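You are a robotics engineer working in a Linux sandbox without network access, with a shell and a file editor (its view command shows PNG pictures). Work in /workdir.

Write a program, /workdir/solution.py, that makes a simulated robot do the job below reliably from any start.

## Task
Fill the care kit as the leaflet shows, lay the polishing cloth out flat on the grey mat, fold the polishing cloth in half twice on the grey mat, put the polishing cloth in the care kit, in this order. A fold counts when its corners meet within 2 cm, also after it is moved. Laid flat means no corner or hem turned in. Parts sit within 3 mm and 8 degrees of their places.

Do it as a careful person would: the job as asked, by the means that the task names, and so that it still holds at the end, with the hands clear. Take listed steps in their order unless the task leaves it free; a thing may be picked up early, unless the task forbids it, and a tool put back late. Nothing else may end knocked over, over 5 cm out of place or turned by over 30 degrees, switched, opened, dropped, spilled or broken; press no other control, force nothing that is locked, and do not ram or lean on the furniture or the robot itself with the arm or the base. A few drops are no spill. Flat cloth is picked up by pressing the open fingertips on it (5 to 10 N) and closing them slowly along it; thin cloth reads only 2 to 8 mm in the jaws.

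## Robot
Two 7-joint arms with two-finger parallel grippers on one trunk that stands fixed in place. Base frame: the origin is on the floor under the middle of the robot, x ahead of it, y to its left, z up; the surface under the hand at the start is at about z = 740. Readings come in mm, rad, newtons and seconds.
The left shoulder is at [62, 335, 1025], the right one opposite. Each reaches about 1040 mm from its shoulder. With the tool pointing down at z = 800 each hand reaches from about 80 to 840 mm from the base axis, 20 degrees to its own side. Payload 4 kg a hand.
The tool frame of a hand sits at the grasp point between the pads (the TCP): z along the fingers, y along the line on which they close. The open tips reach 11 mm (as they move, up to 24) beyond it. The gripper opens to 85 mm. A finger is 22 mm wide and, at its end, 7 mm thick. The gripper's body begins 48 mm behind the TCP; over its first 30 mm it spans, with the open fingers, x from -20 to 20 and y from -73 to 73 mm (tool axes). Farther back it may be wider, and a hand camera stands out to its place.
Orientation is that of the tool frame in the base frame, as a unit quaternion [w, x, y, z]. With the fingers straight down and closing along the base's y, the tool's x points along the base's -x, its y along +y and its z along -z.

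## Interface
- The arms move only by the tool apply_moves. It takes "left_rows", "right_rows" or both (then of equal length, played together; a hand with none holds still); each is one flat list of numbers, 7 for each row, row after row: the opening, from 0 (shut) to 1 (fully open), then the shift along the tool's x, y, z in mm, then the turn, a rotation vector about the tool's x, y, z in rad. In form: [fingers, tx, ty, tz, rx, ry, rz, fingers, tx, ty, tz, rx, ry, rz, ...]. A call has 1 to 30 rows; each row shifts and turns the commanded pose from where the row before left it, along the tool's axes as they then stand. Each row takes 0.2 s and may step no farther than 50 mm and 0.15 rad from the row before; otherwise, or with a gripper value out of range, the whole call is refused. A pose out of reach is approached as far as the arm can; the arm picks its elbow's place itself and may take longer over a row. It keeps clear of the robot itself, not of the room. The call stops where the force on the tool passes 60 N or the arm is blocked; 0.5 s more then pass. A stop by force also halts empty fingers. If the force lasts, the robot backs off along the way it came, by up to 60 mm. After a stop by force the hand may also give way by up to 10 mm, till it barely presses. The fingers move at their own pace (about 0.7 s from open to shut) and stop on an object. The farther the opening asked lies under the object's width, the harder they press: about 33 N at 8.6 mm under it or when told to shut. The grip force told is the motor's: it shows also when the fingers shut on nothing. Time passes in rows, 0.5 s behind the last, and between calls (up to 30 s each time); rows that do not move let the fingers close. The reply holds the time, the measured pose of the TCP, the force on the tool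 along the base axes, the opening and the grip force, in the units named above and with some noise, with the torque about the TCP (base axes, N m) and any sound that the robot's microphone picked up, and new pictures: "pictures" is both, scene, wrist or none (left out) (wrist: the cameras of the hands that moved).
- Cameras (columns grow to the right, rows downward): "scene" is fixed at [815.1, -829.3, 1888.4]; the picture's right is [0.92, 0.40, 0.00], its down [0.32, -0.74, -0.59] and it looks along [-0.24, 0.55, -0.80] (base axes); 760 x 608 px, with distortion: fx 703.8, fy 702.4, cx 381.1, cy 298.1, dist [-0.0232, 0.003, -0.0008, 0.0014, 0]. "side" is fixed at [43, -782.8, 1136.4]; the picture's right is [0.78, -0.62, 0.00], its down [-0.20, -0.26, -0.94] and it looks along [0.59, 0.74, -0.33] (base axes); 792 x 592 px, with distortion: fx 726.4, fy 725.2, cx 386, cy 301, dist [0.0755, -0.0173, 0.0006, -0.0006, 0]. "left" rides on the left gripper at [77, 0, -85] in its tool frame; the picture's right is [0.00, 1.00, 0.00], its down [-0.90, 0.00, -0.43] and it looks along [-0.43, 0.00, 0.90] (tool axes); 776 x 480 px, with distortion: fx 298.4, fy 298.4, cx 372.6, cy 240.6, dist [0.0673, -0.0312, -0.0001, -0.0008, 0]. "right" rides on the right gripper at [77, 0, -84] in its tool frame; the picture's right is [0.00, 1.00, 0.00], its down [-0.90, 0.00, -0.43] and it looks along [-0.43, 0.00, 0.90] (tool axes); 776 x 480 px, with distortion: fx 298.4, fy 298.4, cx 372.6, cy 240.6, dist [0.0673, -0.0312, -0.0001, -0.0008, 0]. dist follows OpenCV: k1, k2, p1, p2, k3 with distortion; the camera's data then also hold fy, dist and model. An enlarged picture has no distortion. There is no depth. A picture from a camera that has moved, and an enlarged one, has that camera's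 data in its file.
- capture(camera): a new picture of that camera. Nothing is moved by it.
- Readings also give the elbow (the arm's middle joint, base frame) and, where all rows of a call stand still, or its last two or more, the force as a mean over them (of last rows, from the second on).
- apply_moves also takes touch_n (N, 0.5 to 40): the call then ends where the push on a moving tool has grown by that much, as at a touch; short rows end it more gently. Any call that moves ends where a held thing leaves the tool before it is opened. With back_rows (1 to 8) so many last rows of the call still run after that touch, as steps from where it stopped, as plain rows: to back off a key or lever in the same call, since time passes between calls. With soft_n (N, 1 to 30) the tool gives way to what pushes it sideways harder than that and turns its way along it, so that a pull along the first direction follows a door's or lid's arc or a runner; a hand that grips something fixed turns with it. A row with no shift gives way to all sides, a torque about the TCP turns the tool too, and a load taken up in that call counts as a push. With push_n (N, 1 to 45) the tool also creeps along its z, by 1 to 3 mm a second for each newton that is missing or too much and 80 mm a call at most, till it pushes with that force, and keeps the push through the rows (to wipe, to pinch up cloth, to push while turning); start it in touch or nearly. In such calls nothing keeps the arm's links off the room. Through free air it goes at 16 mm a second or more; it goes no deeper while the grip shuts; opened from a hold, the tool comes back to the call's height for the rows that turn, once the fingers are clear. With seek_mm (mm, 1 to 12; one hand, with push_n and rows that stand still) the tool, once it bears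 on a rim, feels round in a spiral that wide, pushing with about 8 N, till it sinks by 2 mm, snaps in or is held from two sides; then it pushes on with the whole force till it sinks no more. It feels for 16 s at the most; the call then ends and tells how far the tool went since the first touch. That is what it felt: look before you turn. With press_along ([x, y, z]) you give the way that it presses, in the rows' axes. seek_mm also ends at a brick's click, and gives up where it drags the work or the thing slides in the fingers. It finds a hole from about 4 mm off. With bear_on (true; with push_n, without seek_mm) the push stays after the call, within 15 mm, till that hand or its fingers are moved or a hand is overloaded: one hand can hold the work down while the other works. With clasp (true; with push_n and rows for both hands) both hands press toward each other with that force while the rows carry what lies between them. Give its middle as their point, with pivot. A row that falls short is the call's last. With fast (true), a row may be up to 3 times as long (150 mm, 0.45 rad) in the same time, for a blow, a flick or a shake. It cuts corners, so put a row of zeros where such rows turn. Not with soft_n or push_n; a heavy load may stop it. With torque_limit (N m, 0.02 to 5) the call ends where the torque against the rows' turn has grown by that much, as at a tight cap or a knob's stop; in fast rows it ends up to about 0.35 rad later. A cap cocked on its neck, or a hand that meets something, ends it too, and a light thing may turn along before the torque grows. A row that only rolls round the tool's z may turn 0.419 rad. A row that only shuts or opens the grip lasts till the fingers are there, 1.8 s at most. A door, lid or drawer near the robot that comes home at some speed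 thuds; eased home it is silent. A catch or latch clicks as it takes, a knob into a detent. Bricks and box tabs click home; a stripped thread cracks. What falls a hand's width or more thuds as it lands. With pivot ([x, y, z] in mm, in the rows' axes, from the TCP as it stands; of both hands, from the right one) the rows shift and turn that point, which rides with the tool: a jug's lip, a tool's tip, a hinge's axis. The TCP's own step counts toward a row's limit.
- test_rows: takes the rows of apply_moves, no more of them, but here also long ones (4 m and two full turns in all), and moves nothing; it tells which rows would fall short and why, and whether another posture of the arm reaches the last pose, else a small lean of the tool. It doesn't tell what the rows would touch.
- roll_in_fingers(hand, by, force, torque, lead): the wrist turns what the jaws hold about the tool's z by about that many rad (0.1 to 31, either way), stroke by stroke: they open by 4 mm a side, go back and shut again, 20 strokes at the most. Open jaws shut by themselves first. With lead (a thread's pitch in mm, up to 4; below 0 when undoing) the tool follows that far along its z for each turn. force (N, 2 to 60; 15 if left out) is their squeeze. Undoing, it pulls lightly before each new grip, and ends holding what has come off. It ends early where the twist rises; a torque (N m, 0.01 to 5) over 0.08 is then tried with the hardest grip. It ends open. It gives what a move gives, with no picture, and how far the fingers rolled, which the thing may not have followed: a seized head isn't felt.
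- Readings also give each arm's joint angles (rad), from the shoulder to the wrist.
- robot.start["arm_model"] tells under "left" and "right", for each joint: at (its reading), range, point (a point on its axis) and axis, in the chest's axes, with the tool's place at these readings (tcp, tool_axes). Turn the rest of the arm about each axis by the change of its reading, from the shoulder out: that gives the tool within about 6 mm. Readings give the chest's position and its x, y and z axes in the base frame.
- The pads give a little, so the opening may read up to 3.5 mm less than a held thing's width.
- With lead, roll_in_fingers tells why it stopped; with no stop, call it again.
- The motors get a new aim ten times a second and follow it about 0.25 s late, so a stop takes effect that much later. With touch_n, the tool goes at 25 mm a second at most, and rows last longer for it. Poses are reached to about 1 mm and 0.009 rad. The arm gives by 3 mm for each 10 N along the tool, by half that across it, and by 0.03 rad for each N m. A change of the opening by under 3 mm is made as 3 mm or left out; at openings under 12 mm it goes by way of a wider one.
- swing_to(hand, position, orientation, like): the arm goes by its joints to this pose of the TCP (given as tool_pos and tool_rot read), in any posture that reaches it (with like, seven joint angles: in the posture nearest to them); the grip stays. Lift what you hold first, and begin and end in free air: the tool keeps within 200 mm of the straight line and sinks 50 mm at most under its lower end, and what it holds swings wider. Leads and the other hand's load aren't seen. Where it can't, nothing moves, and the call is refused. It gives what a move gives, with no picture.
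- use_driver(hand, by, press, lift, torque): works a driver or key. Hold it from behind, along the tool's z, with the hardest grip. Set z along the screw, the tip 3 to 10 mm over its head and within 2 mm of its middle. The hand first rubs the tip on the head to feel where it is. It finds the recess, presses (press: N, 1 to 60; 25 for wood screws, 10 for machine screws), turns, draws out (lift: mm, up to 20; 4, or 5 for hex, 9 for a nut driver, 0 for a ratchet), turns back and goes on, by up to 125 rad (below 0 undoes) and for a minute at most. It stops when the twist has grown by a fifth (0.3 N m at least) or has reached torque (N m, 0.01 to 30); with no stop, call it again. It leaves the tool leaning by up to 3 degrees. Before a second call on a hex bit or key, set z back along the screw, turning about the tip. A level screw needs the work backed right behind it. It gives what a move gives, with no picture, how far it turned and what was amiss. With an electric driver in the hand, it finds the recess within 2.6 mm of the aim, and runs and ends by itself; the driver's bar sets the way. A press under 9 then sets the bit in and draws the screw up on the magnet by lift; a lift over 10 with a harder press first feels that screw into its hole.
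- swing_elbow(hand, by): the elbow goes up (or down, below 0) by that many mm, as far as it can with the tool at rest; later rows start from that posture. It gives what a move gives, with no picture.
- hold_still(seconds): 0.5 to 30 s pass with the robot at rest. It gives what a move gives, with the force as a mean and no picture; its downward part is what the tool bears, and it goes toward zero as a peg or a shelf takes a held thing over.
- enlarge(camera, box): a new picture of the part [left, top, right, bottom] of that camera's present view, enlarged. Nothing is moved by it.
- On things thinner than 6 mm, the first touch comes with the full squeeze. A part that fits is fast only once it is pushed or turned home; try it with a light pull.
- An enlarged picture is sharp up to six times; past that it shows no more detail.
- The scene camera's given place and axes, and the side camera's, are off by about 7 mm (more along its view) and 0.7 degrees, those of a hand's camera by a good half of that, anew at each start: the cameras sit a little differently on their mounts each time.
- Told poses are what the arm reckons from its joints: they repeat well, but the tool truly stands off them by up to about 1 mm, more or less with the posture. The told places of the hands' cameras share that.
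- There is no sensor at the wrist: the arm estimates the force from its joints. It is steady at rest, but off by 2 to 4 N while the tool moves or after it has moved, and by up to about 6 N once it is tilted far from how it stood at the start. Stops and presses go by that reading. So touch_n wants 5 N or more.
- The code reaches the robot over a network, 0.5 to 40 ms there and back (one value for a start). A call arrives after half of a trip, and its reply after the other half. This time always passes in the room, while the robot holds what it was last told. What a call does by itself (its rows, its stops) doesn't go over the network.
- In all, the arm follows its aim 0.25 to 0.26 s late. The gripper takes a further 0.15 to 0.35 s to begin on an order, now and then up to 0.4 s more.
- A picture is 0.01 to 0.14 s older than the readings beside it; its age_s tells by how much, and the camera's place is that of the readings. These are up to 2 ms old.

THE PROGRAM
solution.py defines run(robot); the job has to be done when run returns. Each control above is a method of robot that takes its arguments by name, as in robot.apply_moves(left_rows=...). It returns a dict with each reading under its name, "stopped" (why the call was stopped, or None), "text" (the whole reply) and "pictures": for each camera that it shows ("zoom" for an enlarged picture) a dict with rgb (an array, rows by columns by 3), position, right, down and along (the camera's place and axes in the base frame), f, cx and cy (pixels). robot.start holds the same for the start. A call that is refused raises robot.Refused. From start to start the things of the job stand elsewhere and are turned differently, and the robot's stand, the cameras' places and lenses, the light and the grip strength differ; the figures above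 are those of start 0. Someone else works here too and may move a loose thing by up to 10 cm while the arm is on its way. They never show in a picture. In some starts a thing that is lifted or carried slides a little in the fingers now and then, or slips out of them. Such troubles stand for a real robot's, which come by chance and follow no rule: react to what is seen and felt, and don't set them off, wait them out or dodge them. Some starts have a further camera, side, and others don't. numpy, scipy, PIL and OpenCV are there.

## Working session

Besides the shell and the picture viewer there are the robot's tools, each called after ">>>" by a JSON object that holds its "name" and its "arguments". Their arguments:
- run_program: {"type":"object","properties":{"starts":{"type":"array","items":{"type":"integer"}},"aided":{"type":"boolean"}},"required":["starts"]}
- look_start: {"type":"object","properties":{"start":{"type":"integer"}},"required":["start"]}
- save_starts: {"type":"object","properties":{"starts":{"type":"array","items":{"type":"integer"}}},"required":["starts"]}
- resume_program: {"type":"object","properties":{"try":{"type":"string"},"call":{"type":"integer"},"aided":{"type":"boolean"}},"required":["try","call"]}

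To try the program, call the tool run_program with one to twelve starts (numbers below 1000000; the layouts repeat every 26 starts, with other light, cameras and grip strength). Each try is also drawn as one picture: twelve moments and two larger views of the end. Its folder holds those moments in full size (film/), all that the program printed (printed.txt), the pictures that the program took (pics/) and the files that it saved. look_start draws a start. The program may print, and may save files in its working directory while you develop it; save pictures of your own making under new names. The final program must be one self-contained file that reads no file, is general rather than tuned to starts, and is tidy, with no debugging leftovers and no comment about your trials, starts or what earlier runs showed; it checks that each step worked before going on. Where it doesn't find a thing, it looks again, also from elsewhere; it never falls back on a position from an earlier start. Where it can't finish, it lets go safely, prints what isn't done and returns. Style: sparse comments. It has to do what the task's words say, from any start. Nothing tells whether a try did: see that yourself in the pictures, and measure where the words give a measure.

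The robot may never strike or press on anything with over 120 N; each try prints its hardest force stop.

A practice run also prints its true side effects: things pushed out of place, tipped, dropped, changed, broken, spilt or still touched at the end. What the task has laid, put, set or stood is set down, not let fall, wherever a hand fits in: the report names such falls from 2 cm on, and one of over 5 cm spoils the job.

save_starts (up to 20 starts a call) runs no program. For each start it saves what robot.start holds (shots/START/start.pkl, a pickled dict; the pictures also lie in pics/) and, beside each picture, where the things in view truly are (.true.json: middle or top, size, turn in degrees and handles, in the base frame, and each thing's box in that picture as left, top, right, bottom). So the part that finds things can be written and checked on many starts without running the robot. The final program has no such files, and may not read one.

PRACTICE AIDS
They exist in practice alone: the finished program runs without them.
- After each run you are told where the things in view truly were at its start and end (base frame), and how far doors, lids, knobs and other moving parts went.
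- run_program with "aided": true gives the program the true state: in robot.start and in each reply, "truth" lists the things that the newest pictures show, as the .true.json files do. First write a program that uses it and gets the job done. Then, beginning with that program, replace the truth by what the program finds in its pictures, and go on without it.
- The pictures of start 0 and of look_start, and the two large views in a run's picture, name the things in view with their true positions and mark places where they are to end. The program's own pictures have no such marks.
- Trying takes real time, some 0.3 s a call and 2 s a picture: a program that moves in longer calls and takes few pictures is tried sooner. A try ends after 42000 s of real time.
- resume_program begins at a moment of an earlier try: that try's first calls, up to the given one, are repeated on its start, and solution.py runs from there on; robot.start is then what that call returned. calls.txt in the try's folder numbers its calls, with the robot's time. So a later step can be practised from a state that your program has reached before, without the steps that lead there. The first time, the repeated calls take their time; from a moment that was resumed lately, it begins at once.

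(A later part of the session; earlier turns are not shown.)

View /workdir/view/z.png

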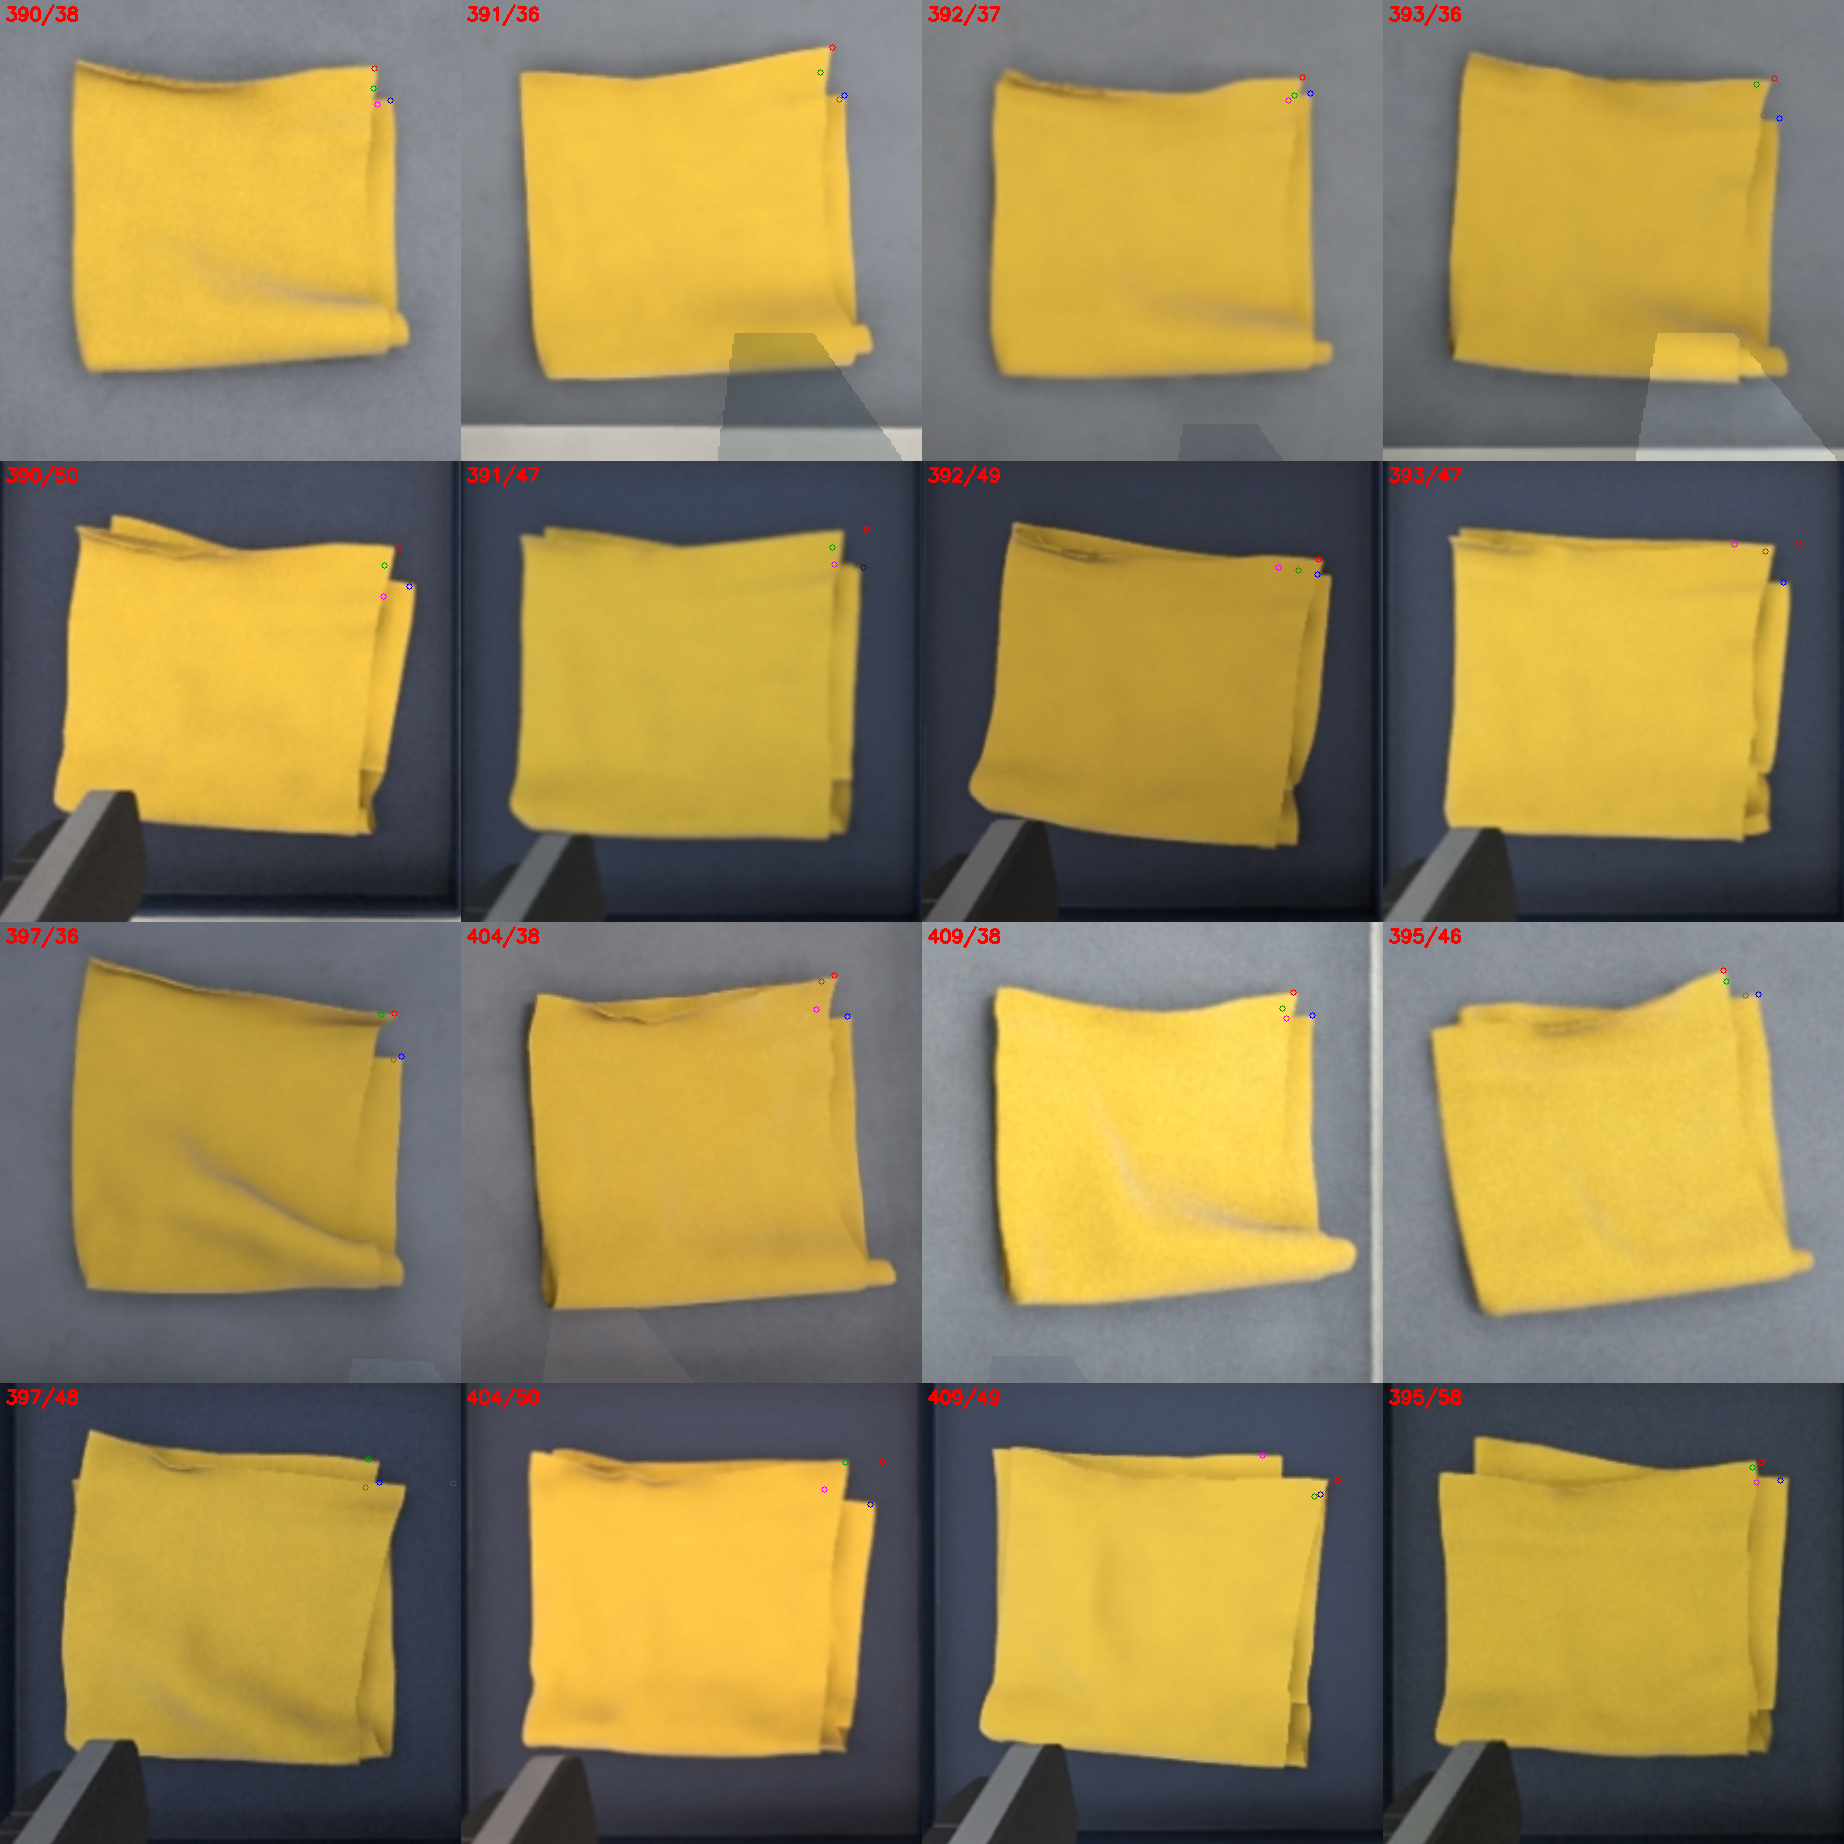

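```bash
cd /workdir; for s in 390 391 392 393 397 404 409 395; do echo $s $(ls runs/052_start$s/pics | grep -c side); done; cat dev/e4.py; for s in 394 405 417 423; do echo == $s; cut -c1-190 runs/052_start$s/log.txt | tail -n +8 | grep -v "pinch\|^\[.*stroke\|flatten\|reached 1 False" ; done
```

```text
390 2
391 2
392 2
393 2
397 2
404 2
409 2
395 2
def tell(f, tag, centre=None, half=100):
    if centre is not None: snap(f.arms, centre, half)
    log('   ', tag, widths(f.arms), [f.arms.read(h, 'contact_force') for h in HANDS], ints(tc()[0]))
def run(robot):
    arms, f = resumed(robot, CAL); log(os.getcwd(), variant())
    square = f.look(azimuth=0); f.look_in_kit()
    pin, half, thick = [(46, 58, 4.2), (46, 58, 2.0), (30, 58, 3.0)][variant() % 3]
    point, across = square.line(1)
    frame = Frame(*point[:2], bearing(across) + 90)
    x, y = frame.local(square.points).T
    centre = (y[x < pin].min() + y[x < pin].max()) / 2
    C = frame.at(50, centre, TABLE + 25); tell(f, 'before', C)
    pins = either_side(frame.at(pin, centre), frame.yaw, half); W = pin + 14
    def grip(z, w):
        tilt = math.degrees(math.asin(thick / (max(w, 14) + 6)))
        return abreast({h: p - heading(frame.yaw) * w / 2 + UP * z for h, p in pins.items()}, frame.yaw, tilt, w)
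    beside = {hand: pose._replace(place=pose.place + heading(frame.yaw + 90) * SIDE[hand] * 30) for hand, pose in grip(110, W).items()}
    arms.go(beside, grip(45, W), grip(14, W)); arms.go(*(grip(z, W) for z in (5, 0, -3, -3, -3))); tell(f, 'down', C)
    ws = np.linspace(W, 13, int((W - 13) / 4) + 1)[1:]; k = len(ws) // 2
    arms.go(*(grip(-3, w) for w in ws[:k])); tell(f, 'half', C)
    arms.go(*(grip(-3, w) for w in ws[k:])); tell(f, '13', C)
    arms.go(grip(-2, 0), grip(-2, 0)); tell(f, 'shut', C)
    arms.go({h: arms.moved(h, heading(frame.yaw) * 10 + UP * 45) for h in HANDS}, step=20); tell(f, 'up45', C + UP * 20)
    arms.go({h: arms.moved(h, heading(frame.yaw) * 30 + UP * 125) for h in HANDS}, step=30); tell(f, 'hang', C + UP * 95 + heading(frame.yaw) * 35, 120)
== 394
[8] t=39.5 spread
    hung l=2.0/31 r=2.4/4 [[330, 168, 813], [322, -102, 810], [358, -51, 1042], [351, 133, 1038]]
   MISHAP Slipped('forced')
[12] t=50.1 put_down
[13] t=51.0 trail
  [19] see A=0.301 L=[38, 301, 92, 264] tips=[109, 84, 89, 91] T [[559, 72], [526, 16], [579, 82], [561, 301]] open=0.32 top=769 max=287
  [21] see A=0.314 L=[26, 271, 109, 324] tips=[121, 87, 87, 97] T [[574, 81], [549, 20], [593, 91], [572, 314]] open=0.33 top=769 max=295
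    slant 40 {'left': 45.15017832814152, 'right': 117.59682659894409} l=85.3/0 r=85.3/0 [[574, 81, 741], [549, 20, 743], [593, 91, 767], [572, 314, 742]]
[21] t=77.2 spread
    hung l=4.1/7 r=3.7/12 [[442, -160, 1088], [445, -199, 997], [442, -136, 1097], [345, 9, 1071]]
    half -1.0 3.2 l=4.8/9 r=3.1/12 [[445, -162, 1087], [446, -200, 996], [449, -134, 1096], [343, 11, 1070]]
  [29] see A=0.253 L=[15, 260, 130, 258] tips=[106, 107, 114, 86] T [[733, 63], [680, 7], [746, 86], [605, 242]] open=0.28 top=778 max=247
  [31] see A=0.247 L=[12, 262, 133, 277] tips=[100, 100, 91, 111, 124, 88] T [[748, 61], [678, 11], [758, 101], [613, 252]] open=0.29 top=778 max=250
    slant 0 {'left': 16.820776452873368, 'right': 99.0683140872211} l=85.3/0 r=85.3/0 [[748, 61, 753], [678, 11, 741], [758, 101, 741], [613, 252, 746]]
[31] t=107.0 spread
    hung l=3.1/31 r=2.4/8 [[340, -72, 1063], [329, -64, 974], [360, -48, 1061], [359, 129, 1077]]
    half 1.5 3.2 l=3.1/31 r=3.1/10 [[338, -79, 1067], [324, -64, 972], [360, -54, 1061], [360, 135, 1077]]
  [40] see A=0.260 L=[36, 260, 133, 270] tips=[103, 101, 83, 124, 96, 99] T [[719, -94], [638, -54], [753, -65], [758, 155]] open=0.29 top=768 max=252
  [42] see A=0.279 L=[35, 269, 127, 270] tips=[88, 103, 100, 101, 97] T [[725, -83], [640, -54], [772, -59], [764, 167]] open=0.31 top=768 max=253
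    slant 40 {'left': 31.335851377114324, 'right': 113.64441865217304} l=85.3/0 r=85.3/0 [[725, -83, 754], [640, -54, 741], [772, -59, 742], [764, 167, 745]]
[42] t=138.6 spread
    <45> stopped in row 6 (right hand): the held thing left the tool; the commanded pose is now the measured one
   MISHAP Slipped('the right hand lost its hold')
[45] t=151.5 put_down
[46] t=152.8 trail
  [52] see A=0.357 L=[33, 308, 75, 318] tips=[123, 93, 97, 98] T [[549, 84], [476, 26], [599, 122], [565, 335]] open=0.37 top=767 max=322
  [54] see A=0.382 L=[34, 319, 80, 336] tips=[121, 104, 98, 96] T [[551, 102], [477, 31], [613, 139], [573, 359]] open=0.4 top=768 max=342
    slant 40 {'left': 39.33286048145004, 'right': 110.03577149920525} l=85.3/0 r=85.3/0 [[551, 102, 756], [477, 31, 747], [613, 139, 743], [573, 359, 744]]
[54] t=178.0 spread
    hung l=2.7/31 r=1.7/31 [[326, 35, 830], [442, -114, 796], [473, -126, 1043], [350, 10, 1072]]
    half -1.0 5.0 l=2.7/30 r=2.0/31 [[327, 47, 833], [428, -130, 793], [470, -121, 1039], [349, 12, 1073]]
  [62] see A=0.604 L=[198, 204, 291, 247] tips=[106, 98, 97, 95, 90] T [[457, 118], [503, -85], [756, 65], [621, 231]] open=0.63 top=774 max=337
    slant 0 {'left': 84.63168616144776, 'right': 83.74309466043846} l=85.3/0 r=85.3/0 [[457, 118, 741], [503, -85, 741], [756, 65, 743], [621, 231, 745]]
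[62] t=205.8 spread
    hung l=2.0/31 r=1.7/31 [[348, -109, 811], [348, -38, 1040], [356, 124, 1042], [379, 149, 834]]
    half 4.0 3.3 l=2.0/30 r=1.7/30 [[343, -107, 808], [350, -47, 1042], [357, 132, 1042], [354, 157, 827]]
  [72] see A=0.890 L=[273, 290, 285, 284] tips=[91, 98, 91, 98] T [[464, -118], [750, -89], [746, 188], [471, 175]] open=0.92 top=769 max=416
[72] t=230.9 tug
  [74] see A=0.902 L=[273, 285, 294, 285] tips=[91, 96, 93, 96] T [[468, -109], [763, -88], [766, 189], [490, 179]] open=0.94 top=769 max=421
[74] t=238.2 tug
  [76] see A=0.900 L=[275, 282, 292, 283] tips=[93, 89, 97, 96] T [[475, -97], [768, -93], [789, 185], [510, 186]] open=0.93 top=769 max=422
[76] t=245.6 tug
  [78] see A=0.888 L=[264, 281, 293, 286] tips=[94, 89, 92, 95] T [[479, -87], [772, -100], [808, 175], [530, 193]] open=0.92 top=769 max=421
[78] t=253.1 brush
  [80] see A=0.884 L=[262, 283, 293, 284] tips=[94, 87, 96, 95] T [[479, -87], [772, -99], [809, 175], [531, 193]] open=0.92 top=769 max=421
[80] t=260.9 brush
  [82] see A=0.860 L=[258, 283, 294, 282] tips=[92, 84, 98, 98] T [[476, -68], [768, -100], [781, 180], [522, 215]] open=0.89 top=770 max=400
[82] t=269.5 tug
  [84] see A=0.883 L=[267, 286, 294, 285] tips=[91, 89, 101, 95] T [[476, -69], [769, -102], [801, 174], [531, 217]] open=0.92 top=769 max=406
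TROUBLE Enough()
[84] t=277.0 trouble | l p=[508.6, 156.3, 1000.9] F=[-0.1, -0.3, -1.9] w=85.3 gf=0.0 | r p=[510.8, -76.5, 1000.8] F=[-0.7, -0.9, -0.1] w=85.3 gf=0.0
== 405
[8] t=39.1 spread
    hung l=2.3/3 r=2.0/26 [[284, 113, 796], [243, -152, 810], [308, -104, 1043], [327, 81, 1045]]
   MISHAP Slipped('forced')
[12] t=51.5 put_down
[13] t=52.5 trail
  [19] see A=0.355 L=[47, 315, 43, 318] tips=[113, 97, 118, 97, 120] T [[453, -201], [421, -140], [513, 99], [519, -21]] open=0.37 top=765 max=306
  [21] see A=0.386 L=[179, 325, 41, 226] tips=[97, 114, 102, 122] T [[467, -216], [434, -143], [511, 100], [545, -15]] open=0.4 top=766 max=319
    slant -40.0 {'left': 111.96300927001599, 'right': 72.76494661243584} l=85.0/0 r=84.6/0 [[467, -216, 741], [434, -143, 762], [511, 100, 744], [545, -15, 741]]
[21] t=78.4 spread
   MISHAP Blocked('a corner is out of reach')
[21] t=78.4 put_down
  [24] see A=0.386 L=[179, 325, 40, 226] tips=[97, 112, 104, 121] T [[467, -216], [434, -143], [511, 100], [545, -15]] open=0.4 top=766 max=319
  [26] see A=0.352 L=[29, 364, 28, 358] tips=[125, 97, 106, 108, 108, 105] T [[463, -216], [453, -138], [522, 139], [546, -5]] open=0.37 top=768 max=360
    slant 40 {'left': 27.449088379001566, 'right': 122.81133080531856} l=85.0/0 r=85.0/0 [[463, -216, 741], [453, -138, 758], [522, 139, 742], [546, -5, 741]]
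[26] t=89.6 spread
    hung l=2.7/7 r=2.0/27 [[438, -176, 877], [397, -219, 993], [305, -32, 1066], [246, -46, 891]]
    half 21.5 2.2 l=3.5/9 r=2.0/27 [[465, -212, 878], [372, -220, 994], [288, -11, 1065], [251, -36, 884]]
  [43] see A=0.591 L=[181, 295, 181, 299] tips=[93, 104, 114, 105, 95] T [[599, -136], [625, -18], [530, 222], [403, 88]] open=0.61 top=770 max=365
    slant 0 {'left': 91.6294346673433, 'right': 91.76980606308615} l=85.0/0 r=85.0/0 [[599, -136, 741], [625, -18, 744], [530, 222, 761], [403, 88, 742]]
[43] t=120.0 spread
    hung l=2.3/27 r=6.2/7 [[295, -136, 869], [259, -94, 995], [294, 112, 1041], [239, 122, 909]]
    half 4.0 3.4 l=2.3/27 r=6.6/8 [[296, -135, 866], [257, -86, 999], [293, 121, 1041], [244, 128, 908]]
  [53] see A=0.578 L=[170, 294, 184, 257] tips=[96, 110, 94] T [[501, -146], [613, -84], [679, 149], [532, 149]] open=0.59 top=769 max=345
[53] t=144.0 shake_out
[56] t=157.9 trail
  [61] see A=0.326 L=[107, 260, 94, 254] tips=[110, 122, 94, 125, 93, 119] T [[507, 169], [476, 63], [513, -101], [589, 45]] open=0.34 top=767 max=270
[64] t=190.0 trail
  [69] see A=0.403 L=[24, 349, 160, 243] tips=[118, 104, 116, 108] T [[461, 301], [500, 94], [517, -56], [454, 15]] open=0.42 top=777 max=361
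[69] t=207.5 spread
    hung l=2.3/27 r=2.0/27 [[661, 200, 976], [707, 98, 848], [701, -115, 975], [665, 21, 785]]
    half 3.4171545680364375 3.4 l=2.3/27 r=2.0/27 [[662, 217, 976], [715, 91, 867], [701, -131, 975], [674, 20, 800]]
  [82] see A=0.389 L=[44, 369, 40, 377] tips=[98, 95, 89, 123, 77] T [[405, 230], [579, 91], [448, -157], [596, 24]] open=0.4 top=768 max=389
TROUBLE Enough()
[82] t=238.9 trouble | l p=[509.7, 104.3, 1001.2] F=[0.1, 0.5, -0.4] w=84.6 gf=0.1 | r p=[510.3, -126.3, 1000.8] F=[-0.5, -1.9, 0.6] w=85.0 gf=0.1
== 417
[8] t=40.0 spread
    hung l=1.9/11 r=1.9/12 [[409, 118, 813], [379, -143, 810], [453, -99, 1040], [447, 79, 1038]]
   MISHAP Slipped('forced')
[12] t=52.4 put_down
[13] t=53.3 trail
  [19] see A=0.371 L=[17, 365, 3, 373] tips=[64, 91, 91] T [[649, 81], [524, -69], [695, 46], [650, 272]] open=0.38 top=779 max=364
  [21] see A=0.416 L=[27, 362, 7, 370] tips=[68, 95, 111] T [[649, 81], [512, -58], [713, 33], [661, 272]] open=0.43 top=777 max=362
    slant 40 {'left': 54.47618656902567, 'right': 104.31790484285204} l=85.2/0 r=85.2/0 [[649, 81, 741], [512, -58, 746], [713, 33, 743], [661, 272, 741]]
[21] t=79.6 spread
    <24> stopped in row 2 (left hand): the held thing left the tool; the commanded pose is now the measured one
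    hung l=34.8/9 r=2.4/5 [[573, -121, 741], [586, -244, 807], [565, -176, 1040], [560, -144, 829]]
    half 21.5 0.2 l=34.8/8 r=2.4/4 [[573, -121, 741], [597, -260, 805], [583, -197, 1040], [572, -163, 828]]
  [39] see A=0.304 L=[325, 84, 328, 10] tips=[94, 59, 116] T [[583, -121], [732, -153], [857, 29], [704, -103]] open=0.32 top=778 max=312
  [41] see A=0.316 L=[328, 88, 328, 24] tips=[111, 94, 77] T [[583, -121], [756, -158], [878, 32], [719, -107]] open=0.34 top=776 max=332
    slant 0 {'left': 32.4081930420259, 'right': 131.7697840000299} l=85.2/0 r=85.2/0 [[583, -121, 740], [756, -158, 745], [878, 32, 744], [719, -107, 741]]
[41] t=142.9 spread
    hung l=1.9/4 r=1.9/32 [[396, -112, 895], [450, -147, 992], [435, 95, 1044], [423, -103, 959]]
    half -4.742047038498086 3.9 l=2.4/5 r=1.9/32 [[402, -118, 895], [453, -151, 994], [434, 98, 1047], [426, -106, 960]]
  [49] see A=0.280 L=[182, 290, 188, 103] tips=[93, 100, 55] T [[644, -97], [770, -151], [850, 111], [753, -102]] open=0.3 top=772 max=293
    slant 40 {'left': 34.061525749365956, 'right': 98.19230399919998} l=84.7/0 r=85.2/0 [[644, -97, 741], [770, -151, 741], [850, 111, 749], [753, -102, 742]]
[49] t=170.7 spread
    hung l=2.9/5 r=2.4/32 [[540, -227, 907], [549, -212, 1016], [439, -35, 1053], [526, -198, 994]]
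    half 1.5 3.6 l=3.1/6 r=2.4/32 [[545, -232, 906], [553, -214, 1014], [436, -30, 1052], [529, -200, 991]]
  [58] see A=0.301 L=[35, 309, 187, 285] tips=[93, 101, 73] T [[711, -117], [811, -17], [685, 219], [754, -26]] open=0.33 top=785 max=337
    slant 0 {'left': 38.25342748407107, 'right': 79.18081053970036} l=85.2/0 r=85.2/0 [[711, -117, 741], [811, -17, 740], [685, 219, 750], [754, -26, 741]]
[58] t=194.7 spread
    hung l=1.9/32 r=1.9/32 [[443, -116, 893], [437, -78, 1007], [454, 96, 1054], [428, 24, 843]]
    half 6.5 3.0 l=1.9/31 r=1.9/32 [[441, -120, 892], [439, -85, 1009], [453, 107, 1054], [426, 29, 844]]
  [69] see A=0.689 L=[277, 239, 192, 293] tips=[120, 101, 73, 109] T [[650, -141], [791, -130], [862, 134], [594, 59]] open=0.71 top=773 max=347
    slant 40 {'left': 70.18333616946454, 'right': 77.84178414711046} l=85.2/0 r=85.2/0 [[650, -141, 744], [791, -130, 741], [862, 134, 746], [594, 59, 745]]
[69] t=219.4 spread
    hung l=1.9/13 r=1.9/32 [[536, -212, 882], [526, -184, 1034], [436, -32, 1050], [460, -89, 833]]
    half 9.0 4.5 l=2.4/13 r=1.9/32 [[539, -212, 879], [532, -191, 1034], [428, -23, 1049], [452, -95, 834]]
  [81] see A=0.686 L=[280, 213, 207, 289] tips=[109, 111, 85] T [[670, -81], [808, 10], [700, 230], [531, 4]] open=0.71 top=775 max=312
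TROUBLE Enough()
[81] t=246.8 trouble | l p=[594.5, 105.8, 998.9] F=[-0.7, -0.6, -1.2] w=85.2 gf=0.1 | r p=[595.4, -123.2, 999.2] F=[0.0, -2.7, -1.8] w=85.2 gf=0.1
== 423
[8] t=39.2 spread
    hung l=2.1/23 r=2.1/8 [[282, 68, 811], [275, -203, 811], [307, -148, 1041], [309, 38, 1045]]
   MISHAP Slipped('forced')
[13] t=53.0 put_down
  [16] see A=0.252 L=[117, 287, 51, 232] tips=[119, 110, 94, 83, 119, 107] T [[435, 62], [451, -163], [490, -202], [515, 32]] open=0.27 top=778 max=270
  [18] see A=0.284 L=[119, 301, 53, 251] tips=[107, 114, 95, 114, 100] T [[436, 63], [453, -163], [506, -211], [534, 38]] open=0.3 top=769 max=283
    slant 0 {'left': 104.99021335758658, 'right': 54.84271064146769} l=85.0/0 r=85.0/0 [[436, 63, 741], [453, -163, 741], [506, -211, 741], [534, 38, 743]]
[18] t=62.6 spread
    hung l=2.8/15 r=2.1/42 [[282, 110, 825], [289, -172, 809], [308, -148, 1044], [301, 29, 1029]]
    half -1.0 5.2 l=3.5/19 r=2.1/43 [[272, 109, 824], [265, -171, 809], [309, -151, 1045], [299, 28, 1029]]
  [26] see A=0.857 L=[266, 292, 286, 252] tips=[83, 95, 121, 82] T [[435, 127], [414, -166], [703, -190], [685, 65]] open=0.89 top=766 max=415
[26] t=89.1 brush
  [28] see A=0.804 L=[244, 295, 283, 238] tips=[87, 97, 123, 74] T [[460, 127], [414, -165], [701, -176], [683, 64]] open=0.83 top=763 max=387
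  [30] see A=0.855 L=[253, 295, 295, 251] tips=[87, 103, 120, 80] T [[458, 125], [417, -169], [715, -181], [692, 73]] open=0.89 top=762 max=400
    slant 0 {'left': 117.79361552357372, 'right': 89.90495927294165} l=85.0/0 r=85.0/0 [[458, 125, 744], [417, -169, 741], [715, -181, 742], [692, 73, 741]]
[30] t=105.0 spread
    <33> stopped in row 3 (right hand): the held thing left the tool; the commanded pose is now the measured one
   MISHAP Slipped('the right hand lost its hold')
[33] t=117.8 put_down
[34] t=119.1 trail
  [40] see A=0.394 L=[44, 268, 83, 315] tips=[117, 119, 117, 112, 122] T [[529, -26], [450, -84], [527, 32], [507, 186]] open=0.4 top=769 max=276
  [42] see A=0.420 L=[52, 306, 171, 250] tips=[110, 124, 104] T [[535, -32], [454, -87], [529, 21], [514, 194]] open=0.43 top=769 max=287
    slant 40 {'left': 55.50013753729375, 'right': 113.37305904820386} l=85.0/0 r=85.0/0 [[535, -32, 741], [454, -87, 741], [529, 21, 742], [514, 194, 741]]
[42] t=145.1 spread
    hung l=3.1/7 r=2.1/44 [[313, -113, 808], [452, -257, 895], [394, -237, 1018], [282, -106, 1059]]
    half -0.8110123784641701 4.5 l=3.5/10 r=2.1/44 [[298, -112, 806], [451, -257, 895], [387, -235, 1022], [282, -102, 1056]]
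  [51] see A=0.643 L=[257, 246, 284, 164] tips=[113, 92, 72] T [[368, -29], [614, -139], [613, -34], [555, 124]] open=0.67 top=768 max=270
[51] t=178.0 shake_out
[54] t=191.3 trail
  [59] see A=0.321 L=[44, 317, 98, 298] tips=[77, 124, 88, 124] T [[407, -175], [491, -31], [610, 78], [528, 27]] open=0.34 top=778 max=324
[62] t=219.7 trail
  [67] see A=0.377 L=[63, 326, 52, 318] tips=[90, 114, 89, 111] T [[502, -105], [489, 67], [514, 240], [484, 82]] open=0.4 top=769 max=345
[67] t=236.7 spread
    hung l=3.5/8 r=0.7/0 [[629, 61, 741], [734, 163, 806], [692, 135, 970], [639, 160, 770]]
    half 20.711802401576847 0.5 l=3.5/8 r=0.7/0 [[629, 62, 741], [728, 193, 804], [692, 173, 970], [637, 171, 768]]
  [88] see A=0.244 L=[275, 32, 288, 86] tips=[90, 93, 113] T [[631, 60], [619, 209], [427, 218], [568, 190]] open=0.28 top=792 max=258
TROUBLE Enough()
[88] t=277.0 trouble | l p=[510.6, 54.2, 999.4] F=[1.0, 1.7, 0.9] w=85.0 gf=0.1 | r p=[508.4, -174.9, 1000.4] F=[1.9, -1.2, 0.3] w=85.0 gf=0.1
```

```bash
cd /workdir; python dev/tv.py 6 0.7 280 052_394:* 052_405:* > /dev/null; cp view/z.png view/z1.png;  python dev/tv.py 6 0.7 280 052_417:* 052_423:*
```

```text
(no output)
```

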